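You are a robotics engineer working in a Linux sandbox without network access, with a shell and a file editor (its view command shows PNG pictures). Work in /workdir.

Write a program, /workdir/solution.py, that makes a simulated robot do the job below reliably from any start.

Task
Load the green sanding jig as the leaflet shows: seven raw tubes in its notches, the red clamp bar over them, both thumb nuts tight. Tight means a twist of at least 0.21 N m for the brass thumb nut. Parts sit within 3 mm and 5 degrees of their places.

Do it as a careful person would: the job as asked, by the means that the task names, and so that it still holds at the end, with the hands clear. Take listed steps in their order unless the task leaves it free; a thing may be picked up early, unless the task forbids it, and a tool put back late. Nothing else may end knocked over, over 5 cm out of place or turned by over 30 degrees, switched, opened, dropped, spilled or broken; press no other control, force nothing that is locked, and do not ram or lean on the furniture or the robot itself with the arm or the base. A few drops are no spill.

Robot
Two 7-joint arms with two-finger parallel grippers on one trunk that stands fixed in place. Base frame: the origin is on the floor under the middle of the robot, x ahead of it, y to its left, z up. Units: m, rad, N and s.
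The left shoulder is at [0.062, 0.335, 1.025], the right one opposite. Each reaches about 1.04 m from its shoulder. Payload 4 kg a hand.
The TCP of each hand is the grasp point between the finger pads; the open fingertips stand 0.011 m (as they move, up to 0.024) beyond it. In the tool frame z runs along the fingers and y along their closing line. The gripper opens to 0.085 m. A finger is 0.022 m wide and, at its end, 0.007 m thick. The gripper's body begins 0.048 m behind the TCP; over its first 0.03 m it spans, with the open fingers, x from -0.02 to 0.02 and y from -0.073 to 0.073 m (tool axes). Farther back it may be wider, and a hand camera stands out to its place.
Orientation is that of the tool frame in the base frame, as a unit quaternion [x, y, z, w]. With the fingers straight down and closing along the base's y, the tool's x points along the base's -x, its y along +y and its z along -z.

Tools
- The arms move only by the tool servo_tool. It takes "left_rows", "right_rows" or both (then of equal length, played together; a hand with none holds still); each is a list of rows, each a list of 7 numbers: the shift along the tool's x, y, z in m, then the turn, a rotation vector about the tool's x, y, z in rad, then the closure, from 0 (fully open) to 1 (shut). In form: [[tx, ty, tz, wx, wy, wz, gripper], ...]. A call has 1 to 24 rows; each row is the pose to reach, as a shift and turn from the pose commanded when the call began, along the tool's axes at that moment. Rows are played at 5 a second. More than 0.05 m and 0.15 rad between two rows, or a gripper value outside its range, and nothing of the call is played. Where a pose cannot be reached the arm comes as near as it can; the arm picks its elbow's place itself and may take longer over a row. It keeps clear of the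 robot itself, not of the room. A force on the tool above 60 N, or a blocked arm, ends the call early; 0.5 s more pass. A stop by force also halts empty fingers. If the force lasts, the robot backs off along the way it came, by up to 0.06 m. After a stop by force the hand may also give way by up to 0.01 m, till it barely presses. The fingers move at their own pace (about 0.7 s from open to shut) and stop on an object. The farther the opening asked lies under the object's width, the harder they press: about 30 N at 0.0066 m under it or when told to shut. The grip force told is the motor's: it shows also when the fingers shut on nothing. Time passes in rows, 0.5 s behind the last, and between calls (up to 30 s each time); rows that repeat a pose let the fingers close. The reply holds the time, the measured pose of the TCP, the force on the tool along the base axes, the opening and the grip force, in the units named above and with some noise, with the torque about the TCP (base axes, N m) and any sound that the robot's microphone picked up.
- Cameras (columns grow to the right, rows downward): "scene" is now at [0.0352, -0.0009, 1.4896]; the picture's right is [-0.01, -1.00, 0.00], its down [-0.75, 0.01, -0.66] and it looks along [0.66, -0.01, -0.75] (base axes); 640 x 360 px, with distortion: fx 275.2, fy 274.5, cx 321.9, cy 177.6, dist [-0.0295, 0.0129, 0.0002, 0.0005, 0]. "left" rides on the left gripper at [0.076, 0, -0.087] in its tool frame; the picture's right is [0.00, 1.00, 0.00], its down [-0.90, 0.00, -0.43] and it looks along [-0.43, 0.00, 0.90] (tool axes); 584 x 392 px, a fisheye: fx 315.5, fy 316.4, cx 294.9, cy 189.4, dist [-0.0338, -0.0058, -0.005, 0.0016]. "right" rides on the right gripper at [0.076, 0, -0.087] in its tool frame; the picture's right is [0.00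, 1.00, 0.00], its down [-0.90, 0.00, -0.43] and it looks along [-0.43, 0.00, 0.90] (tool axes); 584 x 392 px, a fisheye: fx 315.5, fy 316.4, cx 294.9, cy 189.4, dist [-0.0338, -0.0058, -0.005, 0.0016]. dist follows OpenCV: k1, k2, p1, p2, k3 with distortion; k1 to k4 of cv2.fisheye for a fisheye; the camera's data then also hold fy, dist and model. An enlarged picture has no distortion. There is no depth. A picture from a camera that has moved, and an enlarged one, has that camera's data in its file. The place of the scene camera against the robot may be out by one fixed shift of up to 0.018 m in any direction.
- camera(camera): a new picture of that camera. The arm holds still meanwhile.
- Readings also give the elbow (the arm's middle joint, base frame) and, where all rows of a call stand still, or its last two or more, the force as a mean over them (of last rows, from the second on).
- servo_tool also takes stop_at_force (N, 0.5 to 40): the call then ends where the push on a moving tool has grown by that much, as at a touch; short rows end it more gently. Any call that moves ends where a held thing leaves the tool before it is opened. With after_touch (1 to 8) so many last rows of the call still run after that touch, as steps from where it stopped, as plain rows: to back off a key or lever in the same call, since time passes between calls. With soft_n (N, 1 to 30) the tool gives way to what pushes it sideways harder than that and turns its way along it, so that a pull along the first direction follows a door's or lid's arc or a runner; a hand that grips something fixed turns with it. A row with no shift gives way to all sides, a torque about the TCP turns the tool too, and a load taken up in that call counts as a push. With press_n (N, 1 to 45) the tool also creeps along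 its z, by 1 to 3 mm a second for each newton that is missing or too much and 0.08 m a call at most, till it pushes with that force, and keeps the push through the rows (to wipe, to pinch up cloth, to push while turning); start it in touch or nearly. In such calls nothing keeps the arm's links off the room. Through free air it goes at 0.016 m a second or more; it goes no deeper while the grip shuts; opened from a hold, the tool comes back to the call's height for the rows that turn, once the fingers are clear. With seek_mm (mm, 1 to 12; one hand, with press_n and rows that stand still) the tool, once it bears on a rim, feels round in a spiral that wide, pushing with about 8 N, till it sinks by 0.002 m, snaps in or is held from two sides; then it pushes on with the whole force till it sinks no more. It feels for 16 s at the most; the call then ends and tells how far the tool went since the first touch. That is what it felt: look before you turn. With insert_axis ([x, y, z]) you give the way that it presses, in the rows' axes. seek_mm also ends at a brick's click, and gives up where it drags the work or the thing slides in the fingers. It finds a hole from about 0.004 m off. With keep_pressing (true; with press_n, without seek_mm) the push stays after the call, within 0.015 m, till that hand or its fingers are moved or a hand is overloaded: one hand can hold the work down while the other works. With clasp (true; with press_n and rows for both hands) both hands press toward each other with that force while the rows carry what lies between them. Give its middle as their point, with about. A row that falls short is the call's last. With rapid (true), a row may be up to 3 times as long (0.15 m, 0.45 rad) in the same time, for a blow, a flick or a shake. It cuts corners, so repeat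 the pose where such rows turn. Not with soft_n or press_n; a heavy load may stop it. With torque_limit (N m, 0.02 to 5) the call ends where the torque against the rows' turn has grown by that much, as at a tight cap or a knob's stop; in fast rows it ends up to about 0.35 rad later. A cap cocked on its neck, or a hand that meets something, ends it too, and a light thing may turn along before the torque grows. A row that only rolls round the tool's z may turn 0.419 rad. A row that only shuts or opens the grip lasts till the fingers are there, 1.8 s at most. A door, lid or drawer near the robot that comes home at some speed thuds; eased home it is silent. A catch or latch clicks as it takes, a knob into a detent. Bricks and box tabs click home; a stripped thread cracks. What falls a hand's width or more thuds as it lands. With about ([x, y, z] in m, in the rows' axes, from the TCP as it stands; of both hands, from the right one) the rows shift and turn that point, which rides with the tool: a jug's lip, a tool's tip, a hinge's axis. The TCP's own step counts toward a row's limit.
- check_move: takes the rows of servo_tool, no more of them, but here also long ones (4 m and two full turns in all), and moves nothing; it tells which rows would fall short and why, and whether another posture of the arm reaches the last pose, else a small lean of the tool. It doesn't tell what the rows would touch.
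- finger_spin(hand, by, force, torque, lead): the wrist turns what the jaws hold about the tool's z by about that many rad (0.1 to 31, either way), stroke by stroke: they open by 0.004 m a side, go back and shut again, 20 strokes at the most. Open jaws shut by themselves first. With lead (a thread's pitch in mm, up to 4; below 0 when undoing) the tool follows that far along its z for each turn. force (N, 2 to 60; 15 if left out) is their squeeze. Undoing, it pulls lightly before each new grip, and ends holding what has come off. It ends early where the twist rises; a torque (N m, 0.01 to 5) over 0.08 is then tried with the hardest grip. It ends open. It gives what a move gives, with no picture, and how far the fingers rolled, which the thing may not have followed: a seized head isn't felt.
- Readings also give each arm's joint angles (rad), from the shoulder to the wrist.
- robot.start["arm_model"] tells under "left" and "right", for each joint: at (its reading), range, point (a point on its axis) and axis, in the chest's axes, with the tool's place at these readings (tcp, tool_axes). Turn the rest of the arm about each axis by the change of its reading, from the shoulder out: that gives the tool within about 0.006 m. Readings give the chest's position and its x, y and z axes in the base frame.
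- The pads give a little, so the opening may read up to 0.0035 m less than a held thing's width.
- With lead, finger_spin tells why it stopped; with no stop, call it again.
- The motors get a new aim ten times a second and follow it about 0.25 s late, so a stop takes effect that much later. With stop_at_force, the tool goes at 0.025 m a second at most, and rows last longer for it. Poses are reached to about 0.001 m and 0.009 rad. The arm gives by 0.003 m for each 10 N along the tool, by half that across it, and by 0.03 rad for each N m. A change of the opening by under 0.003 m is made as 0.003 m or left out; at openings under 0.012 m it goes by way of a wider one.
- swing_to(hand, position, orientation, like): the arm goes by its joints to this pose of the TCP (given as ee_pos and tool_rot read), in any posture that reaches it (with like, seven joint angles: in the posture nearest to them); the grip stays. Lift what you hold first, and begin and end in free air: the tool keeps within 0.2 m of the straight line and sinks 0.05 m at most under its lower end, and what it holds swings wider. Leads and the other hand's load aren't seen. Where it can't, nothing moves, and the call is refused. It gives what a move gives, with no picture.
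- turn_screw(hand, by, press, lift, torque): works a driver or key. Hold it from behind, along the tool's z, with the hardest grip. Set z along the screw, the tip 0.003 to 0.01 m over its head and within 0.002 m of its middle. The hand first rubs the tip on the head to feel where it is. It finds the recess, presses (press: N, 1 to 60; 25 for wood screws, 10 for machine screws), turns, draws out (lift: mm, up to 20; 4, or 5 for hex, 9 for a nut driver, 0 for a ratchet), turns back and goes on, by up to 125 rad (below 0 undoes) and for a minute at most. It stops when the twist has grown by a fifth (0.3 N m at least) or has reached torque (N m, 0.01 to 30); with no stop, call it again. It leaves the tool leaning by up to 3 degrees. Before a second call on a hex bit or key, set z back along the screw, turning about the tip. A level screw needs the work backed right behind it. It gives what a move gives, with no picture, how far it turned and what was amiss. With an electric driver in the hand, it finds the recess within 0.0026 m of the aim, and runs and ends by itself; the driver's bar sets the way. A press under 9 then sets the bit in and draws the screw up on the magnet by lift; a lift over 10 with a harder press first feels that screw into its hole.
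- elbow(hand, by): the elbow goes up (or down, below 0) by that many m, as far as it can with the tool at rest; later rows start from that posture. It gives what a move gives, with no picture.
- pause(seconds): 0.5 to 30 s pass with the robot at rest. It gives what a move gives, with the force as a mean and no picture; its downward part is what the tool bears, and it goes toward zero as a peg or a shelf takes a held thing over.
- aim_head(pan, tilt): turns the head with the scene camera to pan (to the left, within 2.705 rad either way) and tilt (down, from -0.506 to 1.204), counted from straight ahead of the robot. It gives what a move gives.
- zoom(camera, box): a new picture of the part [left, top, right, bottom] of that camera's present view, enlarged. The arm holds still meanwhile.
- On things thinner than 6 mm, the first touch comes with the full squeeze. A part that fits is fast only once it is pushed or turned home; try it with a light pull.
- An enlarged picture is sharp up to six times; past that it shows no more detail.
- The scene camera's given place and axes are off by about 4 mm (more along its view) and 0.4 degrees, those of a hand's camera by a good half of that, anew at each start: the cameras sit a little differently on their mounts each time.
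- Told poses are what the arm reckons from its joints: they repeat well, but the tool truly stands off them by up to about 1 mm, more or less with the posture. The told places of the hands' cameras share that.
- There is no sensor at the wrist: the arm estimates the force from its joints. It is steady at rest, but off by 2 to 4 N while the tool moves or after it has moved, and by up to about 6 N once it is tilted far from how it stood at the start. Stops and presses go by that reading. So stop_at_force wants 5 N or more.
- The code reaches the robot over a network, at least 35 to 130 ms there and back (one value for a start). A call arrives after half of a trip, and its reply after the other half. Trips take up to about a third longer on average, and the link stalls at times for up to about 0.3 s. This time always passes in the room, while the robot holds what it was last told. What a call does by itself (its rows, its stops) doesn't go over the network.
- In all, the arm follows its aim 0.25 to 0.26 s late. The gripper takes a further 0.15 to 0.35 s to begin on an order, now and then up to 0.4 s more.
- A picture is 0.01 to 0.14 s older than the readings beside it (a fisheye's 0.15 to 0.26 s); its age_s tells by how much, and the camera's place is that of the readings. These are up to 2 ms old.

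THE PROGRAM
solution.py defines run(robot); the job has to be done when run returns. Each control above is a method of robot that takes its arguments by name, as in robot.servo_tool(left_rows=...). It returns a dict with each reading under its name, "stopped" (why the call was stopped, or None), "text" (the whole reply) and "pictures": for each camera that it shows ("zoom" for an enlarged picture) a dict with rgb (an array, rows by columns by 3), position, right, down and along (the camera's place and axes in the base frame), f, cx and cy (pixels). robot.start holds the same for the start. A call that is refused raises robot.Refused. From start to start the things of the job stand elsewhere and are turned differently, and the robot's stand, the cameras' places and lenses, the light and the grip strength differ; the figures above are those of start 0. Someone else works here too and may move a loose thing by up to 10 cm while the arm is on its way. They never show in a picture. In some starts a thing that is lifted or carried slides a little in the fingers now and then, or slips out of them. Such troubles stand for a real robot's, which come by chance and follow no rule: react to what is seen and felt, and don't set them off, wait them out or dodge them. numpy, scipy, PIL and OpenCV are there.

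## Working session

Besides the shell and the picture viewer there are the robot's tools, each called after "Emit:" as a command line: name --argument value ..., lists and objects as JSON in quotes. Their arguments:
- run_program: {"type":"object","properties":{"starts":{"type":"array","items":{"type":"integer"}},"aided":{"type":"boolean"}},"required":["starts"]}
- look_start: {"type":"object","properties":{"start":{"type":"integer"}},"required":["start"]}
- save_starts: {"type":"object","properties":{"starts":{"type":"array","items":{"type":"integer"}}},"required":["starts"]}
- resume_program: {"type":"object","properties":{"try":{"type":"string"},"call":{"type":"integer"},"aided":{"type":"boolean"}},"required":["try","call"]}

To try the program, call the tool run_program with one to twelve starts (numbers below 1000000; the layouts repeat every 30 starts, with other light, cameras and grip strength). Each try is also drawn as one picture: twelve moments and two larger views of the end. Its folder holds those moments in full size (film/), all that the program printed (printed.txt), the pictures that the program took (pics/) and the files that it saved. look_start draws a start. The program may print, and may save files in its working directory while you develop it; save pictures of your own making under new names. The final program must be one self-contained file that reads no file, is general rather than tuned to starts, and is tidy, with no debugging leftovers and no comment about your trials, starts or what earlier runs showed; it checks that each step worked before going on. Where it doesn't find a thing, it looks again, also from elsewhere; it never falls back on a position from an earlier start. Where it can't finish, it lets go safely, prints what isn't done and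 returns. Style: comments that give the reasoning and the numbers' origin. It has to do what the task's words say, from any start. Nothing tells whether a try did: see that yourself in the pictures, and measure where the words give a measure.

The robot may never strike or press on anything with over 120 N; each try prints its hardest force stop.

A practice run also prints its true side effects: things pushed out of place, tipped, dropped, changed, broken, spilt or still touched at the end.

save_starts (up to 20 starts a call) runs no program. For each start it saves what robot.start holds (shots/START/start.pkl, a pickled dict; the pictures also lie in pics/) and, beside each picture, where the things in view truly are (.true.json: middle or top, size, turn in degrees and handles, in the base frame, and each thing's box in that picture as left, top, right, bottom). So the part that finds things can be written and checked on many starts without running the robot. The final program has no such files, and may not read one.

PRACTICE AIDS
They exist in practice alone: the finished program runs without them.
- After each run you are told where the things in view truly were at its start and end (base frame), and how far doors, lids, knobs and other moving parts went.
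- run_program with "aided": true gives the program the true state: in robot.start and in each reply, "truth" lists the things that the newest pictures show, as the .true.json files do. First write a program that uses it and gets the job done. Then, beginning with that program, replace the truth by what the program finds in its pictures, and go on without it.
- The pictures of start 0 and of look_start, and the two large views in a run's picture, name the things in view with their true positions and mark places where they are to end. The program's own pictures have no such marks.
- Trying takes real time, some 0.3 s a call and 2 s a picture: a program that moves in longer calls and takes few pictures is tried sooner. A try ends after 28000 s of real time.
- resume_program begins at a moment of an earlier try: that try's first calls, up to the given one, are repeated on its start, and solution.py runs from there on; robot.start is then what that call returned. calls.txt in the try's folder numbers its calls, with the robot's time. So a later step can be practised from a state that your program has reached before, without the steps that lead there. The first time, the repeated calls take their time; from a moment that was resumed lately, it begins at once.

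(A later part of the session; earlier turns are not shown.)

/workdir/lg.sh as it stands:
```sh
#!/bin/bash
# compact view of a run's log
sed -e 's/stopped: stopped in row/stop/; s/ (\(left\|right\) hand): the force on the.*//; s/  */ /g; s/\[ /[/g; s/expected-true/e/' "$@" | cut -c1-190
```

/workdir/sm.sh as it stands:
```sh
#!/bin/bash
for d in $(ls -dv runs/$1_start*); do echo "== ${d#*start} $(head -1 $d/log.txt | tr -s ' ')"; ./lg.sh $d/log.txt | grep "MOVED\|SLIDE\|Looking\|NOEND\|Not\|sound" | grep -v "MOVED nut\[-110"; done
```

```bash
cd /workdir && cat src/d_things.py src/e_room.py
```

```text
# ------------------------------------------------------------------------------------- things
class Kind:
    """A sort of loose thing: its colour, half its size, and corners that span its outline."""

    def __init__(self, name, stuff, size, turns, corners=None):
        self.name, self.stuff, self.half = name, stuff, np.array(size) / 2
        self.turns = turns       # degrees of heading, either way, at which to look for it
        self.corners = block(*np.outer(self.half, (-1, 1))) if corners is None else corners


# A tube's underside mirrors the ground, so its outline ends 4 mm under its axis. A nut shows
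# only its knurled disc, the upper 8 mm. The cradle is a board with a slotted rail at each end.
TUBE = Kind('tube', 'brown', (0.300, 0.0127, 0.0127), 90,
            np.vstack([np.maximum(ring(0.0064, 16)[:, ::-1] + [x, 0, 0], [x, -1, -0.004]) for x in (-0.1497, 0.1497)]))
BAR = Kind('bar', 'red', (0.254, 0.024, 0.012), 90)
NUT = Kind('nut', 'brass', (0.0285, 0.0285, 0.016), 0, np.vstack([ring(0.0147, 24) + [0, 0, z] for z in (0.001, 0.008)]))
CRADLE = Kind('cradle', 'wood', (0.208, 0.218, 0.022), 45,
              np.vstack([block((-0.104, 0.104), (-y, y), z) for y, z in ((0.109, (-0.011, -0.003)), (0.095, (0.011,)))]))
LEVEL = [0.01, 0.01, 1e-4, 0.03, 1e-4]         # spread of a fit that keeps height and pitch


class Thing:
    """A thing at a pose: x, y, z of its middle, heading and pitch of its length."""

    def __init__(self, kind, pose):
        self.kind, self.pose = kind, np.array(pose, float)
        self.centre, (self.heading, self.pitch) = self.pose[:3], self.pose[3:]
        self.axes = turn_z(self.heading) @ turn_y(-self.pitch)

    def world(self, points):
        return points @ self.axes.T + self.centre

    def project(self, view, points):
        return view.project(self.world(points))

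    @property
    def ends(self):
        return self.world(np.array([[-1, 0, 0], [1, 0, 0]]) * self.kind.half)

    def turned(self, heading):
        """The same thing with its heading, or the opposite one, renamed."""
        return Thing(self.kind, [*self.centre, heading, self.pitch * np.sign(np.cos(heading - self.heading))])

    def at(self, x, y, z):
        return Thing(self.kind, [x, y, z, self.heading, self.pitch])

    def slid(self, eye, z):
        """The thing moved along its line of sight to this height."""
        sight = self.centre - eye
        return self.at(*(eye + sight * (z - eye[2]) / sight[2]))

    def distance(self, other):
        """How far its ends lie from those of another thing; infinite for another kind."""
        if other.kind is not self.kind:
            return np.inf
        if self.kind is NUT:
            return np.linalg.norm(self.centre - other.centre)
        return min(np.linalg.norm(self.ends[::way] - other.ends, axis=1).max() for way in (1, -1))

    def filling(self, views, lengths):
        """At these distances along it: above 0 where the views show its colour, below 0 where
        they show something else. Three tracks are taken, as a hole or a stud may break one."""
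        half = self.kind.half
        tracks = self.world(block(lengths, half[1] * np.array([-0.7, 0, 0.7]), [half[2] / 2]))
        return sum(np.nan_to_num(view.sample(self.kind.stuff, tracks) - 0.5) for view in views).reshape(-1, 3).max(1)

    def centred(self, views):
        """The thing slid along its length, by up to 30 mm, to where its colour fills it best."""
        if self.kind is NUT:
            return self
        half = int(1000 * self.kind.half[0])
        scores = np.convolve(self.filling(views, np.arange(-half - 30, half + 31) / 1000), np.ones(2 * half + 1), 'valid')
        shift = np.flatnonzero(scores > scores.max() - 0.5).mean() - 30
        return self.at(*self.world(np.array([shift / 1000, 0, 0])))

    def shows_an_end(self, view):
        """Whether its colour ends within about 15 mm of where one of its ends should be."""
        steps = np.linspace(0.008, 0.022, 8)
        return any(self.filling([view], way * (self.kind.half[0] - steps)).mean() > 0
                   > self.filling([view], way * (self.kind.half[0] + steps)).mean() for way in (1, -1))

    def refined(self, views, spread, reaches):
        """The thing at the pose that fits the views best. spread bounds the change along it,
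        across it, upward, in heading and in pitch. The result also holds the views, the points
        of its axis that they show, and its support: the share of its outline on an edge."""
        def changed(by):
            return Thing(self.kind, self.pose + np.r_[turn_z(self.heading) @ by[:3], by[3:] * (self.kind is not NUT)])

        outlines = [Outline(view, self.kind.stuff, self.kind.corners, self, 0.008) for view in views]
        thing = changed(fit(outlines, changed, np.zeros(5), spread, reaches))
        thing.views = views
        thing.seen = thing.world(np.vstack([outline.points[outline.seen] for outline in outlines]) * [1, 0, 0])
        thing.support = min(outline.hits(thing) / (outline.seen.sum() + 3) for outline in outlines)
        return thing


# Measured on the jig: the tops of the studs, notches 28 mm apart, the bar resting on the tubes,
# and a nut where it meets the thread.
STUDS = [np.array([-0.110, y, 0.063]) for y in (0.113, -0.113)]
PLACES = {TUBE: [Thing(TUBE, [0, 0.028 * k, 0.028, 0, 0]) for k in range(3, -4, -1)],
          BAR: [Thing(BAR, [-0.110, 0, 0.0403, np.pi / 2, 0])],
          NUT: [Thing(NUT, [x, y, 0.062, 0, 0]) for x, y, _ in STUDS]}
CELL = 0.002                     # a plan view's raster, about two of the head's enlarged pixels


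def plan_view(views, stuff, z):
    """The stuff as seen from straight above, taking all of it to lie at this height."""
    points = grid((-0.40, 0.34), (-0.50, 0.42), z, CELL)
    layers = np.array([view.sample(stuff, points) for view in views])
    image = np.nansum(layers, 0) / np.maximum(np.isfinite(layers).sum(0), 1)
    x, y = points[..., 0], points[..., 1]
    image[(x > 0.2) & (np.abs(y) < 0.235)] = 0             # the leaflet's drawings
    image[(x < -0.25) | (y > 0.37) | (y < -0.44)] = 0      # beside the bench: its red legs, the shelf
    return points, np.float32(image)


def spot(views, kind, z, least):
    """Places where a rectangle of the kind's size is filled with its colour, to at least this
    share, and its surroundings are not; best first."""
    points, image = plan_view(views, kind.stuff, z)
    size = np.int32(kind.half[1::-1] / CELL) * 2 + 1
    wider = size + 2 * max(3, size.min() // 4)
    side = int(np.hypot(*image.shape))
    hits = []
    for heading in np.radians(np.arange(-kind.turns, kind.turns + 1, 1.5)):    # a tube's ends move by 2 cells
        c, s = np.cos(heading), np.sin(heading)
        to_image = np.array([[c, s, 0], [-s, c, 0]])
        to_image[:, 2] = np.array(image.shape[::-1]) / 2 - to_image[:, :2] @ [side / 2, side / 2]
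        turned = cv2.warpAffine(image, to_image, (side, side), flags=cv2.INTER_LINEAR | cv2.WARP_INVERSE_MAP)
        inside = cv2.blur(turned, size)
        around = (cv2.blur(turned, wider) * wider.prod() - inside * size.prod()) / (wider.prod() - size.prod())
        score = inside - around
        for row, column in np.argwhere((score > least / 2) & (score == cv2.dilate(score, np.ones((5, 5))))):
            place = points[0, 0] + np.r_[(to_image @ [column, row, 1])[::-1], 0] * CELL
            hits.append((score[row, column], Thing(kind, [*place, heading, 0])))
    things, core = [], block(np.linspace(-1, 1, 31), ACROSS[2:7], (0,)) * kind.half
    for _, thing in sorted(hits, key=lambda hit: -hit[0]):
        cells = (thing.world(core) - points[0, 0]) / CELL
        if cv2.remap(image, *np.float32(cells.T[1::-1]), cv2.INTER_LINEAR).mean() > least:
            things.append(thing)
            # What one thing explains does not count again.
            image[(np.abs((points - thing.centre) @ thing.axes) < kind.half + 0.004).all(-1)] = 0
    return things


def resting_height(thing, others):
    """The height of a thing's middle if it lies in the cradle, on the jig or on the bench."""
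    half = thing.kind.half[2]
    for other in others:
        if other.kind is CRADLE and (np.abs((thing.centre - other.centre) @ other.axes)[:2] < 0.098).all():
            return half + (0.0157 if thing.kind is TUBE else 0.008)        # its slots, its board
    if (np.abs(thing.centre[:2]) < PLATE.max(0)[:2]).all():
        on_combs = thing.kind is not NUT and np.abs(thing.ends[:, 1]).max() < 0.1
        return half + (0.0217 if on_combs else 0.010)                      # the notches, the plate
    return half


def find_things(views, places, least=0.5):
    """Everything that the views show on the bench. One eye tells no height, so a thing that
    lines up with one of the places is taken to be as high as that, and any other to be at rest."""
    eye = views[0].eye
    things = [cradle.refined(views, LEVEL, (0.02, 0.01, 0.005, 0.003)) for cradle in spot(views, CRADLE, 0.011, 0.45)[:1]]
    for kind in PLACES:
        for thing in spot(views, kind, 0.02 if kind is TUBE else 0.012, least)[:len(PLACES[kind])]:
            # The bar's place lies 30 mm above the plan view, where it looks 11 mm too long.
            heights = [place.centre[2] for place in places
                       if thing.slid(eye, place.centre[2]).distance(place) < (0.02 if kind is BAR else 0.012)]
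            thing = thing.slid(eye, heights[0] if heights else resting_height(thing, things))
            things.append(thing.refined(views, LEVEL, (0.008, 0.004)).centred(views).refined(views, LEVEL, (0.004, 0.002)))
    return things


def located(thing, views, others):
    """A thing's pose from a hand's pair of close views, or None if they do not show it there."""
    for rise in (0, 0.015, 0.03, 0.045):       # it may lie on top of something
        rough = thing.slid(thing.views[0].eye, thing.centre[2] + rise)
        rough = rough.refined(thing.views + views, [0.01, 0.01, 0.01, 0.03, 0.04], (0.012, 0.008, 0.005)).centred(views)
        close = rough.refined(views, [0.005, 0.005, 0.005, 0.02, 0.02], (0.005, 0.003, 0.002))
        if close.support > 0.35:               # a shiny tube gives 0.5 or more, bare ground next to none
            # A shiny flank takes on the colour of what it lies on, which puts the stereo height
            # out by up to 3 mm. So the height of that ground counts where the two agree.
            z = resting_height(close, others)
            if abs(close.seen[:, 2].mean() - z) < 0.004 and abs(close.pitch) < 0.03:
                return Thing(thing.kind, [*close.centre[:2], z, close.heading, 0]).refined(views, LEVEL, (0.004, 0.002))
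            return close
    return None


# ---------------------------------------------------------------------------------- obstacles
class Boxes:
    """A set of boxes, or one such set for each of many poses."""

    def __init__(self, centres, axes, halves):
        self.centres, self.axes, self.halves = centres, axes, halves

    def __add__(self, other):
        return Boxes(*(np.concatenate(pair) for pair in zip(vars(self).values(), vars(other).values())))

    def placed(self, axes, centre):
        return Boxes(self.centres @ np.swapaxes(axes, -1, -2) + centre[..., None, :],
                     axes[..., None, :, :] @ self.axes, self.halves)

    def widened(self, by):
        return Boxes(self.centres, self.axes, self.halves + [by, by, 0])

    def clearance(self, fixed):
        """The least gap to a fixed set, measured along the boxes' own axes (never too large)."""
        offset = (fixed.centres - self.centres[..., None, :])[..., None, :]
        axes, halves = self.axes[..., None, :, :], self.halves[:, None, None, :]
        share = np.abs(np.swapaxes(axes, -1, -2) @ fixed.axes)
        mine = np.abs(offset @ axes) - halves - fixed.halves[:, None] @ np.swapaxes(share, -1, -2)
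        theirs = np.abs(offset @ fixed.axes) - fixed.halves[:, None] - halves @ share
        return np.maximum(mine, theirs).max(-1).min()


def boxes(*ranges):
    """Upright boxes, each given by its x, y and z range."""
    ranges = np.array(ranges, float)
    return Boxes(ranges.mean(2), np.tile(np.eye(3), (len(ranges), 1, 1)), np.ptp(ranges, axis=2) / 2)


# What stands fixed round the jig, as measured from it. The jig: plate, combs, end stops, studs
# and bolts. The leaflet leans back by 25 degrees. The shelf: front upright, upper boards, side.
JIG = boxes(((-0.158, 0.158), (-0.128, 0.128), (0, 0.010)),
            *[((x - 0.012, x + 0.012), (-0.099, 0.099), (0, 0.031)) for x in (-0.110, 0.110)],
            *[((x - 0.004, x + 0.004), (-0.1, 0.1), (0, 0.031)) for x in (-0.155, 0.155)],
            *[((x - 0.004, x + 0.004), (y - 0.004, y + 0.004), (0, z)) for x, y, z in STUDS],
            *[tuple(zip(bolt.min(0), bolt.max(0))) for bolt in BOLTS])
BENCH = boxes(((-0.2, 0.29), (-0.403, 0.347), (-0.7, 0)))
LEAFLET = boxes(((0, 0.1), (-0.21, 0.21), (0, 0.32))).placed(turn_y(np.radians(25)), np.array([0.162, 0, 0]))
SHELF = boxes(((-0.148, -0.085), (0.355, 1.3), (-0.7, 1.3)), ((-0.148, 0.4), (0.355, 1.3), (0.28, 1.3)),
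              ((-0.148, 0.4), (0.395, 1.3), (-0.7, 1.3)))
# A round thing gets a box a little under its diameter, since the corners overstate it.
SHAPES = {TUBE: boxes(((-0.15, 0.15), (-0.0055, 0.0055), (-0.0055, 0.0055))),
          BAR: boxes(((-0.127, 0.127), (-0.012, 0.012), (-0.006, 0.006))),
          NUT: boxes(((-0.0135, 0.0135), (-0.0135, 0.0135), (-0.008, 0.008))),
          CRADLE: boxes(((-0.104, 0.104), (-0.109, 0.109), (-0.011, -0.003)),
                        *[((x - 0.008, x + 0.008), (-0.109, 0.109), (-0.011, 0.011)) for x in (-0.096, 0.096)])}


def shape(thing):
    return SHAPES[thing.kind].placed(thing.axes, thing.centre)


def room_with(things):
    return sum(map(shape, things), JIG + BENCH + LEAFLET + SHELF)


@functools.lru_cache
def hand_shape(narrow, wide):
    """The space that a hand takes (tool frame) while its jaws move between two openings:
    fingertips, fingers, knuckles, body, camera and wrist."""
    # A finger swings on a link of 57 mm, so its tip draws back as it opens.
    tip = FINGERTIP - 0.05715 + np.sqrt(0.05715 ** 2 - (narrow / 2 - 0.0059) ** 2)
    fingers = [((-0.011, 0.011), sorted([side * narrow / 2, side * (wide / 2 + thick)]), (tip - back, tip - front))
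               for side in (-1, 1) for thick, front, back in ((0.007, 0, 0.006), (0.013, 0.006, 0.037))]
    return boxes(*fingers, ((-0.018, 0.018), (-wide / 2 - 0.034, wide / 2 + 0.034), (-0.048, tip - 0.037)),
                 ((-0.02, 0.02), (-0.073, 0.073), (-0.085, -0.048)),
                 ((-0.056, 0.097), (-0.046, 0.046), (-0.19, -0.08)),
                 ((-0.045, 0.045), (-0.045, 0.045), (-0.355, -0.19)))


def is_clear(body, start, goals, room, margin):
    """Whether a body that rides with the tool keeps this far from the room along straight legs."""
    def clearance(poses):
        return body.placed(attitude(poses).as_matrix(), poses[:, :3]).clearance(room)

    return clearance(start[None]) > margin and clearance(steps(start, goals, 0.015)) > margin


def can_travel(arm, poses, room):
    """Whether the empty hand can go from the gate through these poses."""
    return is_clear(hand_shape(FULL_GAP, FULL_GAP), arm.gate, poses, room, 0.005) and arm.can_follow(poses)
```

```bash
cd /workdir && cat src/f_plan.py src/g_job.py
```

```text
# ----------------------------------------------------------------------------------- planning
# Costs rank the ways to move a thing: a deep, upright grip at its middle, with room to spare, is
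# free, and 1 is about as bad as a grip 50 mm off the middle.
CARRY = 0.070                    # top of a nut on its stud; things are carried just over that
TURNING_X = -0.05                # over the jig at this x, a long thing turns clear of leaflet and shelf
TILTS = (0.0, 0.15, 0.3, 0.45, 0.6, -0.45)     # tilting gains reach, and keeps the hand off the leaflet
ROLLS = (0.0, 0.12, -0.12, 0.25, -0.25, 0.4, -0.4)
# How far beyond the TCP the thing's middle lies, and the cost: at the very tips it slips easily.
DEPTHS = ((0.0175, 0), (0.0195, 0.2), (0.0215, 0.6), (0.0232, 1.5))
# How much wider than the thing the jaws come down, the room wanted beside them, and the cost.
OPENINGS = ((0.018, 0.004, 0), (0.011, 0.002, 0.1), (0.0065, 0.0015, 0.25), (0.0055, 0, 1.5))
RELAY_COST = 3.0                 # of laying a thing aside and taking it a second time
RELEASE = {TUBE: 0.017, BAR: 0.032, NUT: 0.040}            # a finger has 15 mm between two seated tubes


class Grip:
    """How a thing is held: how far along it, at what tilt, and how far beyond the TCP."""

    def __init__(self, kind, along, tilt, beyond):
        self.kind, self.along, self.tilt, self.beyond = kind, along, tilt, beyond
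        self.width = 2 * kind.half[1]

    def hand(self, thing, roll):
        """The hand's pose that holds the thing so."""
        tilt = self.tilt + thing.pitch
        fingers = turn_z(thing.heading) @ [np.sin(tilt), np.cos(tilt) * np.sin(roll), -np.cos(tilt) * np.cos(roll)]
        return np.r_[thing.world(np.array([self.along, 0, 0])) - self.beyond * fingers, thing.heading, tilt, roll]

    def load(self):
        """The held thing's shape in the tool frame."""
        hand = self.hand(Thing(self.kind, np.zeros(5)), 0)
        back = attitude(hand).inv()
        return SHAPES[self.kind].placed(back.as_matrix(), back.apply(-hand[:3]))


@functools.lru_cache
def stances(arm, thing, rolls):
    """The ways for a hand to stand over a thing, as (cost, (thing with the hand's heading, roll))."""
    natural = arm.bearing(thing.centre)
    headings = np.arange(8) * np.pi / 8 if thing.kind is NUT else [thing.heading]
    turns = [wrap(heading + flip - natural) for heading in headings for flip in (0, np.pi)]
    return [(0.3 * turn ** 2 + 5 * abs(roll), (thing.turned(natural + turn), roll))
            for turn in turns for roll in rolls if abs(turn) < 2.5]        # the last joint ends at 3 rad


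class Transfer:
    """A way for one arm to take a thing, carry it over a target and put it there."""

    def __init__(self, arm, grip, opening, source, goal, cost):
        self.arm, self.grip, self.opening, self.cost = arm, grip, opening, cost
        (self.lying, take_roll), (self.target, self.roll) = source, goal
        self.take, self.put = grip.hand(self.lying, take_roll), grip.hand(self.target, self.roll)
        self.height = max(CARRY + 2 * grip.kind.half[2], self.lying.centre[2] + 0.01)
        self.approach = above(self.take, self.take[2] + self.height + 0.01 - self.lying.centre[2])
        self.route = None

    def find_route(self, room):
        """Take the straight way if it is free, else turn the thing at the turning place."""
        arm, grip = self.arm, self.grip
        lifted = raised(self.take, self.height - self.lying.centre[2])
        over = raised(self.put, self.height - self.target.centre[2])
        drawn_in, arrived, turned = (grip.hand(thing.at(TURNING_X, y, self.height), self.roll) for thing, y in
                                     ((self.lying, self.lying.centre[1]), (self.lying, 0), (self.target, 0)))
        if is_clear(hand_shape(0.05, 0.05), arm.gate, [self.approach], SHELF + LEAFLET, 0.008):
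            for route in ([lifted, over], [lifted, arrived, turned, over], [lifted, drawn_in, arrived, turned, over]):
                if (arm.overreach(route).max() < 0
                        and is_clear(hand_shape(grip.width, grip.width) + grip.load, lifted, route[1:], room, 0.005)
                        and arm.can_follow([self.approach, self.take, *route, self.put, over, arm.gate])):
                    self.route = route
                    return True
        return False


def spare_places(kind, others):
    """Free places to lay a thing aside: for a tube the cradle's slots, 31 mm apart, and for the
    rest the bench left of the jig. There is to be room for a finger round them."""
    if kind is TUBE:
        places = [Thing(TUBE, [*cradle.world(np.array([x, 0.031 * k, 0.011])), cradle.heading, 0])
                  for cradle in others if cradle.kind is CRADLE for x in (0, -0.04) for k in range(3, -4, -1)]
        others = [other for other in others if other.kind is not CRADLE]
    else:
        places = [Thing(kind, [x, y, kind.half[2], 0, 0]) for x in (-0.03, -0.1, 0.04) for y in (0.17, 0.21, 0.25)]
    return [place for place in places if all(shape(place).widened(0.014).clearance(shape(other)) > 0 for other in others)]


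def plan_transfer(arms, thing, places, others, failures, bound=20):
    """The best way to take the thing to one of the places (earlier ones preferred) or, failing
    that, to lay it aside where it is easier to take. failures are hand poses whose grips came to
    nothing. None if every way costs more than the bound."""
    kind, room = thing.kind, room_with(others)
    targets = [(rank, place) for rank, place in enumerate(places) if place.kind is kind]
    targets += [(RELAY_COST + 0.2 * rank, place) for rank, place in enumerate(spare_places(kind, others))]
    lift = SHAPES[kind].placed(thing.axes, thing.centre + np.outer(np.arange(0.012, CARRY, 0.006), UP))
    if any(lift.clearance(shape(other)) < -0.001 for other in others if other.kind is not CRADLE):
        return None              # something lies on top of it

    def fits(arm, grip, stance, opening, margin):
        pose = grip.hand(*stance)
        top = above(pose, CARRY + 0.035)
        return (arm.overreach([pose, top]).max() < 0
                and is_clear(hand_shape(grip.width, opening), pose, [top], room.widened(margin), 0.0008))

    @functools.lru_cache(None)
    def goals(arm, grip):
        """The three best ways to put it down. Only a round tube may be rolled there."""
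        options = [(rank + cost, goal) for rank, target in targets
                   for cost, goal in stances(arm, target, ROLLS if kind is TUBE else (0,))]
        options.sort(key=lambda option: option[0])
        return list(itertools.islice((option for option in options if fits(arm, grip, option[1], RELEASE[kind], 0)), 3))

    def distrust(pose):
        """A grip that failed gives way to others, and a thing that was missed to other things."""
        return sum(2 * (np.abs(pose - failure) < [0.008] * 3 + [0.1] * 3).all()
                   + 0.5 * (np.abs((failure[:3] - thing.centre) @ thing.axes)[:2] < kind.half[:2] + 0.005).all()
                   for failure in failures)

    # Best first: a way to take it is checked only when its turn comes, then paired with ways to put it.
    queue, tie = [], itertools.count()
    offsets = [0] if kind is NUT else np.linspace(-0.8, 0.8, 13) * kind.half[0]
    for along, tilt, (beyond, shallow), arm in itertools.product(offsets, TILTS, DEPTHS, arms):
        grip = Grip(kind, along, tilt, beyond)
        cost = (250 * along ** 2 + 10 * abs(along) + max(1.5 * tilt, -3 * tilt) + shallow
                + 3 * np.hypot(*(thing.centre - arm.shoulder)[:2]))
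        queue += [(cost + awkward + narrow, next(tie), arm, grip, source, spare, margin, None)
                  for awkward, source in stances(arm, thing, ROLLS if kind is TUBE else ROLLS[:3])
                  for spare, margin, narrow in OPENINGS]
    heapq.heapify(queue)
    paired = set()
    while queue and queue[0][0] < bound:
        cost, _, arm, grip, source, spare, margin, goal = heapq.heappop(queue)
        if goal is not None:
            transfer = Transfer(arm, grip, grip.width + spare, source, goal, cost)
            if transfer.find_route(room):
                return transfer
        elif (grip, source) not in paired and fits(arm, grip, source, grip.width + spare, margin):
            paired.add((grip, source))
            cost += distrust(grip.hand(*source))
            for extra, goal in goals(arm, grip):
                heapq.heappush(queue, (cost + extra, next(tie), arm, grip, source, spare, margin, goal))
    return None


def plan_looks(arm, lying, along, room):
    """Two poses, 0.12 m apart and 0.2 m up, from which the hand sees in stereo the half that it
    is to grip, end included, and the points that the pictures should take in. None if there is
    no room for them."""
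    half = lying.kind.half[0] * (-1 if along < -0.03 else 1)
    if lying.kind is NUT:
        lying, half = lying.turned(arm.bearing(lying.centre)), 0
    frame = lying.world(block(half / 2 + (abs(half) / 2 + 0.03) * ACROSS, (-0.03, 0.03), (0,)))
    for turn, shift, tilt in itertools.product((0, 0.6, -0.6, 1.2, -1.2), (0, -0.06, 0.06, -0.11, 0.11), (0.4, 0.2, 0.6)):
        poses = [arm.viewing(lying.world(np.array([0.6 * half, shift + side, 0])), lying.heading + turn, tilt, 0.2)
                 for side in (0.06, -0.06)]
        if can_travel(arm, poses + [arm.gate], room):
            return poses, frame
    return None


# ------------------------------------------------------------------------------------ the job
AHEAD = 0.70                     # only where the head begins to look: a bench within the arms' reach
BENCH_HALVES = [block(ACROSS * 0.23 - 0.02, y, (0.01,)) for y in ((-0.42, 0.1), (-0.13, 0.36))]
# Views of the jig for a hand's calibration, as x, y, heading, tilt and height. They differ widely
# in heading, so that the mounting error can be told from the jig's place.
CALIBRATION_VIEWS = ((-0.06, 0, -0.4, 0.35, 0.25), (0.07, 0, 0, 0.45, 0.25), (-0.06, -0.02, 0.7, 0.25, 0.22),
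                     (-0.04, -0.07, 1.5, 0.3, 0.2), (-0.04, 0.06, 1.5, 0.45, 0.2))
# What has to be free for tubes and bar to go in.
WORK_SPACE = boxes(((-0.15, 0.15), (-0.10, 0.10), (0.011, 0.1)), ((-0.125, -0.095), (-0.13, 0.13), (0.011, 0.1)))
# How far from its place a seated thing may seem to the head. The stops hold a tube to 1 mm, while
# one that rides on a stop seems at least 7 mm off. A nut seems to move by 6 mm as it runs down.
SEATED = {TUBE: 0.0055, BAR: 0.004, NUT: 0.012}
LEAD = 0.00125                   # the pitch of an M8 thread
NUT_SEAT = 0.0545                # a nut's middle when it bears on the bar, 37.7 rad down the thread
RUN_DOWN = 34                    # rad: leaves 0.7 mm, since a nut that bears alone levers the bar up
TIGHT = 0.21                     # N m, as asked


class Job:
    def __init__(self, robot):
        self.robot = robot
        self.arms = [Arm(robot, side, (AHEAD, 0, 0)) for side in ('left', 'right')]
        self.head = None
        self.empty = [place for kind in PLACES for place in PLACES[kind]]      # in the leaflet's order
        self.spun = {}           # for each stud that a nut has sunk onto, how far that is run down
        self.twists = {}         # for each such stud, the twists with which its nut has resisted
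        self.failures = []       # hand poses of grips that came to nothing
        self.setbacks = 0        # since a place was last filled

    def work(self):
        self.find_jig()
        for _ in range(40):      # ten things, with room for relays and second goes
            try:
                things = self.survey()
                if self.empty:
                    self.load(things)
                elif self.undone():
                    self.tighten()
                else:
                    return
            except (Setback, self.robot.Refused) as setback:
                print('Looking again: %s' % setback)
                self.setbacks += 1
                if self.setbacks > 10:
                    raise Trouble('go after go went wrong') from setback
            for arm in self.arms:
                arm.withdraw()
        raise Trouble('it takes too many goes')

    def undone(self):
        """What is not done, in words."""
        missing = ['%d %s(s) not in place' % (count, kind.name) for kind in PLACES
                   if (count := sum(place.kind is kind for place in self.empty))]
        return missing + ['the %s nut not tight' % arm.side for arm, place in zip(self.arms, PLACES[NUT])
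                          if not self.is_tight(place)]

    # Looking

    def find_jig(self):
        """Clear the head's view, find the jig and calibrate all three cameras on it."""
        for arm in self.arms:
            arm.move(np.r_[arm.park_pose[0], arm.pose[1:]])    # straight back first: the shelf is beside it
            arm.park()
        if not any(self.calibrate_head(pan) for pan in (0, 0.35, -0.35)):
            raise Trouble('the head does not find the jig')
        for arm in self.arms:
            arm.eye.setting[:3] = self.head.jig
            if not any(self.calibrate_hand(arm, shift) for shift in (0, -0.03)):
                raise Trouble('the %s hand does not make out the jig' % arm.side)

    def calibrate_head(self, pan):
        self.robot.aim_head(pan=pan, tilt=0.84)                # the bench lies 0.75 m below the head
        raw = self.robot.camera(camera='scene')['pictures']['scene']
        head = self.head = Camera(self.robot, 'scene', raw, (AHEAD, AHEAD * np.tan(pan), 0))
        wide = head.look(block((-0.3, 0.3), (-0.55, 0.5), (0,)))
        if spot_jig(head, [wide], 0.2, 0.008, np.radians(np.arange(-12, 13, 4))) < 0.25:
            return False
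        views = [head.look(part) for part in [PLATE] + BENCH_HALVES]
        spot_jig(head, views, 0.016, 0.002, np.radians(np.arange(-3, 4)))
        return calibrate(head, views) > 0.35

    def calibrate_hand(self, arm, shift):
        views = []
        arm.go(arm.gate)
        for x, y, heading, tilt, height in CALIBRATION_VIEWS:
            arm.go(arm.viewing(np.array([x + shift, -arm.sign * y, 0.01]), -arm.sign * heading, tilt, height))
            views.append(arm.eye.look(block(0.16 * ACROSS, 0.13 * ACROSS, (0.01,))))
        arm.withdraw()
        spot_jig(arm.eye, views, 0.04, 0.002)                  # the head's idea may be 2 cm out
        return calibrate(arm.eye, views) > 0.35

    @property
    def seats(self):
        """The places that a thing can sit in: a nut counts only where it was felt to sink."""
        return PLACES[TUBE] + PLACES[BAR] + list(self.spun)

    def seat_of(self, thing):
        return next((place for place in self.seats if thing.distance(place) < SEATED[place.kind]), None)

    def survey(self):
        """Look at the whole bench and note which places are empty; returns the things seen."""
        things = find_things([self.head.look(half) for half in BENCH_HALVES], self.seats)
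        if all(place.kind is not TUBE for place in self.empty) and PLACES[BAR][0] in map(self.seat_of, things):
            # The tubes were seen seated before the bar went on, and under it they cannot move.
            things = [thing for thing in things if thing.kind is not TUBE] + PLACES[TUBE]
        taken = [self.seat_of(thing) for thing in things]
        empty = [place for kind in PLACES for place in PLACES[kind] if place not in taken]
        if len(empty) < len(self.empty):
            self.setbacks = 0
        self.empty = empty
        return things

    def search(self, kind, things):
        """Look over the bench with the hands' cameras for a thing that the head does not see."""
        for arm in self.arms[::-1 if kind is TUBE else 1]:
            views = []
            for x, y in itertools.product((0.1, -0.1), (0.26, 0.17, 0.05)):
                target = np.array([x, arm.sign * y, 0.01])
                pose = arm.viewing(target, 0, 0.35, 0.27)
                if can_travel(arm, [pose], room_with(things)):
                    arm.go(arm.gate, pose)
                    views.append(arm.eye.look(target + block((-0.12, 0.12), (-0.15, 0.15), (0,))))
            arm.withdraw()
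            found = [thing for thing in (find_things(views, self.seats, 0.35) if views else [])
                     if thing.kind is kind and not self.seat_of(thing) and all(thing.distance(seen) > 0.02 for seen in things)]
            if found:
                return found
        self.setbacks += 3       # a third search would show no more than two
        raise Setback('no loose %s is to be seen' % kind.name)

    # Loading

    def load(self, things):
        """Move one thing: what lies in the way first, else one of the kind that is due."""
        due = self.empty[0].kind
        loose = [thing for thing in things if thing.kind is not CRADLE
                 and (not self.seat_of(thing) or thing.kind is BAR and due is TUBE)]
        in_the_way = [thing for thing in loose if shape(thing).clearance(WORK_SPACE) < 0]
        wanted = in_the_way or [thing for thing in loose if thing.kind is due] or self.search(due, things)
        things = things + [thing for thing in wanted if thing not in things]
        places = [place for place in self.empty if place.kind is due and len(in_the_way) < 2]
        arm, thing, (poses, frame) = self.choose(sorted(wanted, key=lambda thing: -thing.centre[1]), things, places)

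        arm.go(arm.gate, gap=FULL_GAP)
        views = []
        for pose in poses:
            arm.go(pose)
            views.append(arm.eye.look(frame))
        # The neighbours are measured too, and one of them goes first if it is in the way.
        near = [thing] + [other for other in loose if other is not thing and shape(other).clearance(shape(thing)) < 0.025]
        measured = {old: located(old, views, things) for old in near}
        if measured[thing] is None:
            self.failures.append(np.r_[thing.centre, 0, 0, 0])
            raise Setback('the %s is not where it was seen' % thing.kind.name)
        things = [measured.get(old) or old for old in things]
        for thing in filter(None, measured.values()):
            others = [other for other in things if other is not thing]
            transfer = plan_transfer([arm], thing, places, others, self.failures)
            if transfer:
                if not can_travel(arm, [poses[-1], transfer.approach], room_with(others)):
                    arm.go(arm.gate)
                self.failures.append(transfer.take)            # till it has worked
                self.pick(transfer)
                self.put(transfer)
                self.failures.pop()
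                return
        self.failures.append(np.r_[near[0].centre, 0, 0, 0])
        raise Setback('there is no room to take the %s' % near[0].kind.name)

    def choose(self, wanted, things, places):
        """The easiest of the wanted things, the arm for it, and how that arm is to look at it."""
        room, best = room_with(things), None
        for bound in (5, 8, 20):               # a low bound ends the search early for a hard thing
            for thing in wanted:
                others = [other for other in things if other is not thing]
                transfer = plan_transfer(self.arms, thing, places, others, self.failures, bound)
                looks = transfer and plan_looks(transfer.arm, transfer.lying, transfer.grip.along, room)
                if looks:
                    best, bound = (transfer.arm, thing, looks), transfer.cost - 0.2
            if best:
                return best
        # The head only guesses heights, so a close look may still show a way. Each go tries another.
        options = [(arm, thing, looks) for thing in wanted
                   for arm in sorted(self.arms, key=lambda arm: -arm.sign * thing.centre[1])
                   if (looks := plan_looks(arm, min(stances(arm, thing, (0,)), key=lambda stance: stance[0])[1][0], 0, room))]
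        if not options:
            raise Trouble('the hands cannot get near a loose %s' % wanted[0].kind.name)
        return options[self.setbacks % len(options)]

    def pick(self, transfer):
        arm, lying = transfer.arm, transfer.lying
        arm.go(transfer.approach, gap=transfer.opening)
        arm.go(transfer.take, step=0.005, stop_at_force=10)
        arm.set_gap(0)
        self.check_grip(transfer)
        # A long thing that has shifted lengthwise feels just the same, but would sweep a wider
        # path, so the head looks for one of its ends. If an earlier go found the thing at this very
        # spot, it has not shifted, and the arm merely hides its ends.
        tried_before = any((np.abs((pose[:3] - lying.centre) @ lying.axes)[:2] < lying.kind.half[:2] + 0.005).all()
                           for pose in self.failures[:-1])
        if lying.kind is not NUT and not lying.shows_an_end(self.head.look(lying.world(lying.kind.corners * 1.3))):
            if not tried_before:
                raise Setback('the %s has shifted' % lying.kind.name)
        arm.go(*transfer.route, step=0.025)
        self.check_grip(transfer)

    def check_grip(self, transfer):
        # The pads give, so the opening may read 3.5 mm under the thing's width.
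        if not -0.0045 < transfer.arm.gap - transfer.grip.width < 0.002:
            raise Setback('the fingers do not hold the %s' % transfer.grip.kind.name)

    def put(self, transfer):
        arm, kind, put = transfer.arm, transfer.grip.kind, transfer.put
        if kind is TUBE:
            arm.move(raised(put, 0.016), step=0.005, stop_at_force=8)      # free air down to 7 mm over the stops
        arm.move(raised(put, -0.002), step=0.002, stop_at_force=TOUCH)
        if kind is not TUBE and arm.pose[2] > put[2] + 0.004:
            # The holes are at most 1 mm wider than the studs, so they may have to be felt for.
            down = arm.told_rotation.inv().apply(-UP)
            arm.play([[0, 0, 0, 0, 0, 0, 1]] * 5, press_n=TOUCH, seek_mm=4, insert_axis=down.tolist())
        self.check_grip(transfer)
        # On top of a stud or of the combs it stands 9 mm high or more; less is a slide in the fingers.
        if arm.pose[2] > put[2] + 0.0065:
            if not arm.move(transfer.route[-1], step=0.005, stop_at_force=15):
                arm.go(*transfer.route[::-1], step=0.025)
            raise Setback('the %s does not go down into its place' % kind.name)
        for place in PLACES[NUT]:
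            if transfer.target.distance(place) < 0.001:
                self.spun[place], self.twists[place] = 0.0, []
        arm.set_gap(RELEASE[kind])

    # Tightening

    def is_tight(self, place):
        """One stroke's reading scatters by 0.07 N m, so two have to reach the asked twist."""
        return sum(twist >= TIGHT for twist in self.twists.get(place, [])) >= 2

    def tighten(self):
        """Run both nuts down, then tighten them by turns, so that the bar stays level."""
        pairs = list(zip(self.arms, PLACES[NUT]))
        for arm, place in pairs:
            if self.spun[place] < RUN_DOWN - 0.3:
                self.run_down(arm, place)
        for _ in range(8):       # three strokes close the 0.7 mm
            for arm, place in pairs:
                self.twists[place].append(self.stroke(arm, place))
            if all(self.is_tight(place) for _, place in pairs):
                return
        self.setbacks += 3
        raise Setback('the nuts do not yet resist enough')

    def straddle(self, arm, place, turn=0.0):
        """Bring the open jaws down round the disc of a nut, with their tips 2 mm over the bar."""
        z = max(NUT_SEAT, place.centre[2] - self.spun[place] / (2 * np.pi) * LEAD)
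        pose = np.r_[place.centre[:2], z + 0.018, arm.bearing(place.centre) + turn, 0, 0]
        arm.go(arm.gate, raised(pose, 0.04), gap=0.045)
        arm.go(pose, step=0.005, stop_at_force=10)

    def leave(self, arm):
        """Rise off the nut and wait at the gate, out of the other hand's way."""
        arm.go(raised(arm.pose, 0.04), gap=0.045, step=0.015)
        arm.go(arm.gate)

    def run_down(self, arm, place):
        """Spin a nut down by count; the wrist's estimate is too rough to feel it land."""
        self.straddle(arm, place)
        for _ in range(8):       # a call ends after about 12 rad
            to_go = RUN_DOWN - self.spun[place]
            if to_go < 0.3:
                return self.leave(arm)
            reply = arm.read(self.robot.finger_spin(hand=arm.side, by=min(31, to_go), torque=0.3, lead=1000 * LEAD))
            self.spun[place] += abs(reply['fingers rolled'])
        raise Setback('the %s nut does not run down' % arm.side)

    def stroke(self, arm, place):
        """Roll a nut on by 1.2 rad with the hardest grip, which slips at about 0.3 N m and so
        cannot harm the thread. Returns the twist with which the nut resisted."""
        def mean_twist(count):
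            readings = []
            for _ in range(count):
                if arm.play([[0, 0, 0, 0, 0, 0.06, arm.closure]]):
                    raise Setback('the %s hand was stopped on its nut' % arm.side)
                readings.append(arm.twist)
            return np.mean(readings)

        self.straddle(arm, place, turn=0.6)
        arm.set_gap(0)
        if abs(arm.gap - 2 * NUT.half[1]) > 0.0045:
            del self.spun[place], self.twists[place]
            raise Setback('there is no nut on the %s stud' % arm.side)
        mean_twist(4)            # the pads take up the load
        # A reading scatters by 0.13 N m and holds the joint's own friction. So it is averaged,
        # and the same roll with open jaws is taken off.
        loaded = mean_twist(16)
        arm.set_gap(0.045)
        free = mean_twist(6)
        self.leave(arm)
        return loaded - free


def run(robot):
    job = Job(robot)
    try:
        job.work()
        print('Done: the jig is loaded and both nuts are tight.')
    except (Trouble, Setback, robot.Refused) as trouble:
        for arm in job.arms:
            with contextlib.suppress(Trouble, robot.Refused):
                arm.withdraw()
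        print('Not done, as %s: %s.' % (trouble, ', '.join(job.undone())))
```

```bash
cd /workdir && cat src/z_debug.py; cat mkres.py; ls tmp runs | head -150; cat tmp/offs.py tmp/notight.py
```

```text
# ===== dev only =====
import pickle, time
np.set_printoptions(suppress=True, linewidth=200, precision=1)
DBG = dict(truth=None, clock=0, log=[], jig=None, n=0)
KN = {'raw tube': TUBE, 'red clamp bar': BAR, 'brass thumb nut': NUT, 'long wooden cradle': CRADLE}
LOG = open('log.txt', 'w')
_print = print
def print(*a):
    _print(*a, file=LOG, flush=True)
    if not str(a[0]).startswith((' ', '[', 'jig', 'end')): _print(*a)
def watch(o):
    """Report things that move while not held, and slides in the hand."""
    if DBG['jig'] is None or 'left_ee_pos' not in o: return
    T = truths(); old = DBG.get('last')
    hands = {s: (np.array(o[s + '_ee_pos']) - DBG['jig'], Rotation.from_quat(o[s + '_tool_rot']), o[s + '_grasp_force'] > 10 and o[s + '_finger_gap'] > 0.005) for s in ('left', 'right')}
    held = None
    for s, (p, R, grip) in hands.items():
        if grip and T:
            t = min([t for t in T if t.kind is not CRADLE], key=lambda t: np.linalg.norm(np.maximum(np.abs((p + R.apply([0, 0, 0.02]) - t.centre) @ t.axes) - t.kind.half, 0)))
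            held = t; rel = np.r_[R.inv().apply(t.centre - p) * 1000, t.tilt]
            was = DBG.get('rel')
            if was is not None and (np.abs(rel - was) > [1.9, 1.9, 1.9, 1.9]).any():
                print('      [%d] SLIDE %s %s -> %s z %.0f' % (DBG['n'], t.kind.name, was, rel, p[2] * 1000))
            DBG['rel'] = rel
    if held is None: DBG['rel'] = None
    if old and held is None and not old[2]:
        for t in T:
            c = [u for u in old[0] if u.kind is t.kind]
            if c and len(c) == len([u for u in T if u.kind is t.kind]) and min(t.distance(u) for u in c) > 0.003:
                u = max(c, key=lambda u: min(u.distance(v) for v in T if v.kind is t.kind))
                near = lambda H: min(np.linalg.norm(h[0] - u.centre) for h in H.values()) * 1000
                print('      [%d] MOVED %s -> %s hand %.0f -> %.0f' % (DBG['n'], show(u), show(t), near(old[1]), near(hands)))
    DBG['last'] = T, hands, held
class Spy:
    def __init__(s, r): s.r = r; s.start = r.start; s.Refused = r.Refused
    def __getattr__(s, n):
        f = getattr(s.r, n)
        def g(**k):
            o = f(**k); DBG['n'] += 1
            if o.get('truth') is not None: DBG['truth'] = o['truth']
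            DBG['clock'] = o.get('clock', DBG['clock'])
            watch(o)
            if n == 'finger_spin': print('      [%d] spin' % DBG['n'], o['fingers rolled'], o['stopped'])
            if o.get('stopped') and n != 'finger_spin': print('      [%d] stopped: %s' % (DBG['n'], o['stopped'][:75]))
            snd = [l for l in o['text'].split('\n') if 'sound' in l or 'heard' in l]
            if snd: print('      [%d]' % DBG['n'], snd)
            return o
        return g
def true_jig(job):
    j = job.head.jig
    return np.array([0.685 + 0.05 * round((j[0] - 0.685) / 0.05), 0.028 + 0.05 * round((j[1] - 0.028) / 0.05), 0.74])
def truths():
    out = []
    for t in DBG['truth'] or []:
        if t['name'] in KN:
            c = np.array(t['centre']) - DBG['jig']
            if c[1] < 0.4: out.append(Thing(KN[t['name']], [*c, np.radians(t['yaw']), 0])); out[-1].tilt = t['tilt']
    return out
def err(a):
    c = [t for t in truths() if t.kind is a.kind]
    if not c: return 'no truth'
    b = min(c, key=lambda t: np.linalg.norm(t.centre - a.centre))
    return '%s h%.0f t%s' % ((a.centre - b.centre) * 1000, 0 if a.kind is NUT else wrap(a.heading - b.heading, np.pi) * 1000, b.tilt)
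def show(t): return '%s%s' % (t.kind.name, t.pose * [1000, 1000, 1000, 57.3, 57.3])
def hook(owner, name):
    def deco(f):
        old = owner[name] if isinstance(owner, dict) else getattr(owner, name)
        new = lambda *a, **k: f(old, *a, **k)
        if isinstance(owner, dict): owner[name] = new
        else: setattr(owner, name, new)
    return deco
@hook(View, '__init__')
def _(old, self, camera, told, rgb, f, centre):
    old(self, camera, told, rgb, f, centre)
    DBG['log'].append(dict(n=DBG['n'], cam=camera.name, told=told, rgb=cv2.imencode('.png', np.array(rgb))[1], f=f, centre=centre, truth=DBG['truth'], setting=camera.setting.copy(), grey=camera.grey))
@hook(Job, 'find_jig')
def _(old, job):
    old(job); DBG['jig'] = true_jig(job)
    print('jig', DBG['jig'] * 1000, *[(c.jig - np.r_[DBG['jig'][:2], 0]) * 1000 for c in [job.head] + [a.eye for a in job.arms]], 't %.0f' % DBG['clock'], *DBG['cal'])
@hook(Job, 'survey')
def _(old, job):
    things = old(job); T = truths()
    moved = [show(t) for t in T if DBG.get('T') and min([t.distance(o) for o in DBG['T'] if o.kind is t.kind] + [9]) > 0.003]
    DBG['T'] = T
    print('[%d] t %.0f survey %s seated %s moved %s' % (DBG['n'], DBG['clock'], ''.join(t.kind.name[0] for t in things),
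          np.array([1000 * t.distance(job.seat_of(t)) for t in things if job.seat_of(t)]), moved))
    for t in things:
        if t.kind is NUT and job.seat_of(t): print('   nutx', (t.slid(t.views[0].eye, 0.062 if not job.spun[job.seat_of(t)] else NUT_SEAT).centre - job.seat_of(t).centre)[:2] * 1000, job.spun[job.seat_of(t)] > 0)
    return things
@hook(globals(), 'located')
def _(old, thing, views, *a):
    r = old(thing, views, *a)
    print('   located', show(thing), 'err', err(thing), '->', r and (err(r), 'sup %.2f' % r.support, 'p%.0f' % (r.pitch * 1000)))
    return r
@hook(globals(), 'calibrate')
def _(old, camera, views):
    r = old(camera, views); DBG.setdefault('cal', []).append(round(r, 2)); return r
@hook(Thing, 'shows_an_end')
def _(old, t, view):
    r = old(t, view); steps = np.linspace(0.008, 0.022, 8)
    print('   end' if r else '   NOEND', t.kind.name, ' '.join('%.2f' % t.filling([view], way * (t.kind.half[0] + s * steps)).mean() for way in (1, -1) for s in (-1, 1)))
    return r
@hook(Job, 'pick')
def _(old, job, t):
    g = t.grip
    print('   [%d] %s along %.0f tilt %.2f beyond %.1f open %.0f h %.0f roll %.1f -> %s roll %.1f via %d' % (DBG['n'], t.arm.side, g.along * 1000, g.tilt, g.beyond * 1000, t.opening * 1000, t.take[3] * 57.3, t.take[5], show(t.target), t.roll, len(t.route) - 2))
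    old(job, t)
    c = t.target.at(*(t.target.centre + t.route[-1][:3] - t.put[:3]))
    print('   [%d] carried gap %.1f expected-true %s' % (DBG['n'], t.arm.gap * 1000, err(c)))
@hook(Job, 'put')
def _(old, job, t):
    old(job, t); print('   put expected-true', err(t.target))
@hook(Job, 'stroke')
def _(old, job, arm, place):
    r = old(job, arm, place)
    print('   [%d] stroke %s %.2f ' % (DBG['n'], arm.side, r), ' '.join('%s z%.0f y%.0f' % (t.kind.name, t.centre[2] * 1000, np.degrees(t.heading)) for t in sorted(truths(), key=lambda t: -t.centre[1]) if t.kind in (NUT, BAR)))
    return r
@hook(globals(), 'run')
def _(old, robot):
    t0 = time.time()
    try: old(Spy(robot))
    finally:
        print('end t %.0f real %.0f' % (DBG['clock'], time.time() - t0), [show(t) for t in truths()] if DBG['jig'] is not None else '')
        pickle.dump(dict(log=DBG['log'], jig=DBG['jig']), open('views.pkl', 'wb'))
import sys,pickle,glob,numpy as np
run,body=sys.argv[1:3]
D=pickle.load(open(f'runs/{run}/views.pkl','rb'))
cal={d['cam']:(d['setting'].tolist(),None if d['grey'] is None else d['grey'].tolist()) for d in D['log']}
s=int(run.split('start')[1])%30
st=pickle.load(open(f'shots/{s}/start.pkl','rb'))
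code=''.join(open(f).read() for f in sorted(glob.glob('src/[a-k]_*.py')))+f'''
def run(robot):
    start=dict(robot.pause(seconds=0.5))
    start['arm_model']={st['arm_model']!r}
    start['pictures']={{n:robot.camera(camera=n)['pictures'][n] for n in ('left','right','scene')}}
    robot.start=start
    job=Job(robot); job.head=Camera(robot,'scene',start['pictures']['scene'],JIG_GUESS)
    for c in [job.head]+[a.eye for a in job.arms]:
        c.setting,c.grey=map(np.array,{cal!r}[c.name])
    DBG['jig']=np.array({D['jig'].tolist()!r})
    go(job)
'''+open(body).read()+open('src/z_debug.py').read()
open('solution.py','w').write(code)
runs:
002_start1
004_start2
005_start2
006_start2
007_start2
008_start2
009_start2
010_start2
011_start2
012_start21
012_start24
013_start21
013_start24
014_start2
015_start2
016_start0
016_start1
016_start11
016_start12
016_start16
016_start18
016_start21
016_start23
016_start24
016_start27
016_start29
016_start6
017_start21
018_start0
018_start1
019_start0
020_start0
021_start0
022_start2
022_start3
023_start10
023_start11
023_start12
023_start13
023_start14
023_start15
023_start4
023_start5
023_start6
023_start7
023_start8
023_start9
024_start16
024_start17
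024_start18
024_start19
024_start20
024_start22
024_start23
024_start24
024_start25
024_start26
024_start27
024_start29
025_start26
025_start28
025_start30
025_start31
025_start51
025_start53

tmp:
M.pkl
a.txt
b.txt
e1.py
e2.py
e3.py
g.png
m.png
m0.png
m1.png
m2.png
notight.py
offs.py
seat.npy
OFFS = [-2.5, -3.5, -5, 2.5, 3.5, 5, -8]
@hook(Job, 'put')
def _(old, job, t):
    if t.grip.kind is TUBE and t.target.centre[2] > 0.025:
        k = int(round(3 - t.target.centre[1] / 0.028)); t.put = t.put + [OFFS[k] / 1000, 0, 0, 0, 0, 0]
        print('   offset', OFFS[k]); OFFS[k] = 0
    old(job, t)
Job.tighten = lambda job: None
```

```bash
cd /workdir && ./sm.sh 025; grep -h "end \|NOEND" runs/025_*/log.txt | grep -v "^end t" | awk '{print $1,$2,$3,$4,$5,$6}' | sort | head -80
```

```text
== 26 jig [735. 128. 740.] [ 8.4 8.5 -2.2] [ 0.4 -0.2 0.3] [-0. 0.3 0.5] t 69 0.79 0.8 0.77
 [217] SLIDE nut [-0.9 0.5 19.8 0. ] -> [-0.1 0.4 19.4 3. ] z 105
 [218] SLIDE nut [-0.1 0.4 19.4 3. ] -> [-0.8 0.2 19.5 7. ] z 106
 [219] SLIDE nut [-0.8 0.2 19.5 7. ] -> [0.2 -0. 17.9 0. ] z 80
== 28 jig [685. 78. 740.] [13. 14.9 3.7] [-0.3 0.3 -0.6] [-0.2 -0.1 -0.9] t 65 0.85 0.81 0.76
 [183] SLIDE bar [1.2 -0. 18.7 0. ] -> [1.3 0.1 20.7 0. ] z 61
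== 30 jig [735. -22. 740.] [-10.7 6.3 -2.1] [ 0.6 1.4 -1. ] [0.5 0.7 0.5] t 67 0.91 0.83 0.87
== 31 jig [685. 28. 740.] [ -9.6 -10.1 -5.4] [0.3 0.5 1.7] [ 0.4 -1.1 -0.7] t 63 0.91 0.9 0.87
 [90] SLIDE tube [19.9 -0.1 17.3 0. ] -> [20.3 -0.3 16.9 7. ] z 100
== 51 jig [685. -22. 740.] [ 5.4 4.3 -4.5] [ 0.3 -0.1 0.7] [-0.7 -0.4 -0.5] t 65 0.93 0.87 0.89
== 53 jig [685. -22. 740.] [ 6.1 -2.6 2.3] [ 0. 0.6 -1. ] [-0.8 -0.5 -1. ] t 66 0.88 0.83 0.84
 [54] SLIDE tube [18.5 1. 20.9 0. ] -> [19.5 0.2 20.1 3. ] z 104
 [55] SLIDE tube [19.5 0.2 20.1 3. ] -> [19.6 -0. 20.4 7. ] z 103
 [74] SLIDE tube [121.9 0. 21.4 0. ] -> [122.5 0.6 21.8 4. ] z 105
 [75] SLIDE tube [122.5 0.6 21.8 4. ] -> [123.4 0.2 21.5 7. ] z 104
 [130] SLIDE tube [0.9 0.4 17.4 0. ] -> [0.7 0.5 18.1 3. ] z 62
 [131] SLIDE tube [0.7 0.5 18.1 3. ] -> [0.8 0.8 17.3 0. ] z 45
 [240] SLIDE nut [0.4 0.7 18.1 7. ] -> [0.6 0.1 17.8 1. ] z 106
end bar -0.50 -0.50 0.50 -0.50
end bar -0.50 -0.50 0.50 -0.50
end bar -0.50 -0.50 0.50 -0.50
end bar 0.12 -0.50 0.50 -0.50
end bar 0.49 -0.50 0.50 -0.50
end bar 0.50 -0.50 0.50 -0.50
end tube -0.17 -0.50 0.50 -0.50
end tube -0.50 -0.50 0.37 -0.50
end tube -0.50 -0.50 0.49 -0.50
end tube -0.50 -0.50 0.50 -0.50
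end tube -0.50 -0.50 0.50 -0.50
end tube -0.50 -0.50 0.50 -0.50
end tube -0.50 -0.50 0.50 -0.50
end tube -0.50 -0.50 0.50 -0.50
end tube 0.22 -0.50 0.49 -0.50
end tube 0.23 -0.50 0.48 -0.50
end tube 0.29 -0.50 0.50 -0.50
end tube 0.30 -0.50 0.50 -0.50
end tube 0.31 -0.50 0.50 -0.50
end tube 0.34 -0.50 0.50 -0.50
end tube 0.34 -0.50 0.50 -0.50
end tube 0.38 -0.50 0.50 -0.50
end tube 0.38 -0.50 0.50 -0.50
end tube 0.39 -0.50 0.50 -0.50
end tube 0.40 -0.50 0.50 -0.50
end tube 0.40 -0.50 0.50 -0.50
end tube 0.41 -0.50 0.50 -0.50
end tube 0.45 -0.50 0.46 -0.50
end tube 0.45 -0.50 0.50 -0.50
end tube 0.45 -0.50 0.50 -0.50
end tube 0.47 -0.50 0.49 -0.50
end tube 0.48 -0.50 0.50 -0.50
end tube 0.48 -0.50 0.50 -0.50
end tube 0.48 -0.50 0.50 -0.50
end tube 0.49 -0.50 0.33 -0.50
end tube 0.49 -0.50 0.49 -0.50
end tube 0.49 -0.50 0.50 -0.50
end tube 0.50 -0.42 0.50 -0.50
end tube 0.50 -0.50 -0.35 -0.12
end tube 0.50 -0.50 0.49 -0.50
end tube 0.50 -0.50 0.49 -0.50
end tube 0.50 -0.50 0.49 -0.50
end tube 0.50 -0.50 0.49 -0.50
end tube 0.50 -0.50 0.49 -0.50
end tube 0.50 -0.50 0.50 -0.43
end tube 0.50 -0.50 0.50 -0.50
end tube 0.50 -0.50 0.50 -0.50
end tube 0.50 -0.50 0.50 -0.50
end tube 0.50 -0.50 0.50 -0.50
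end tube 0.50 -0.50 0.50 -0.50
end tube 0.50 -0.50 0.50 -0.50
```

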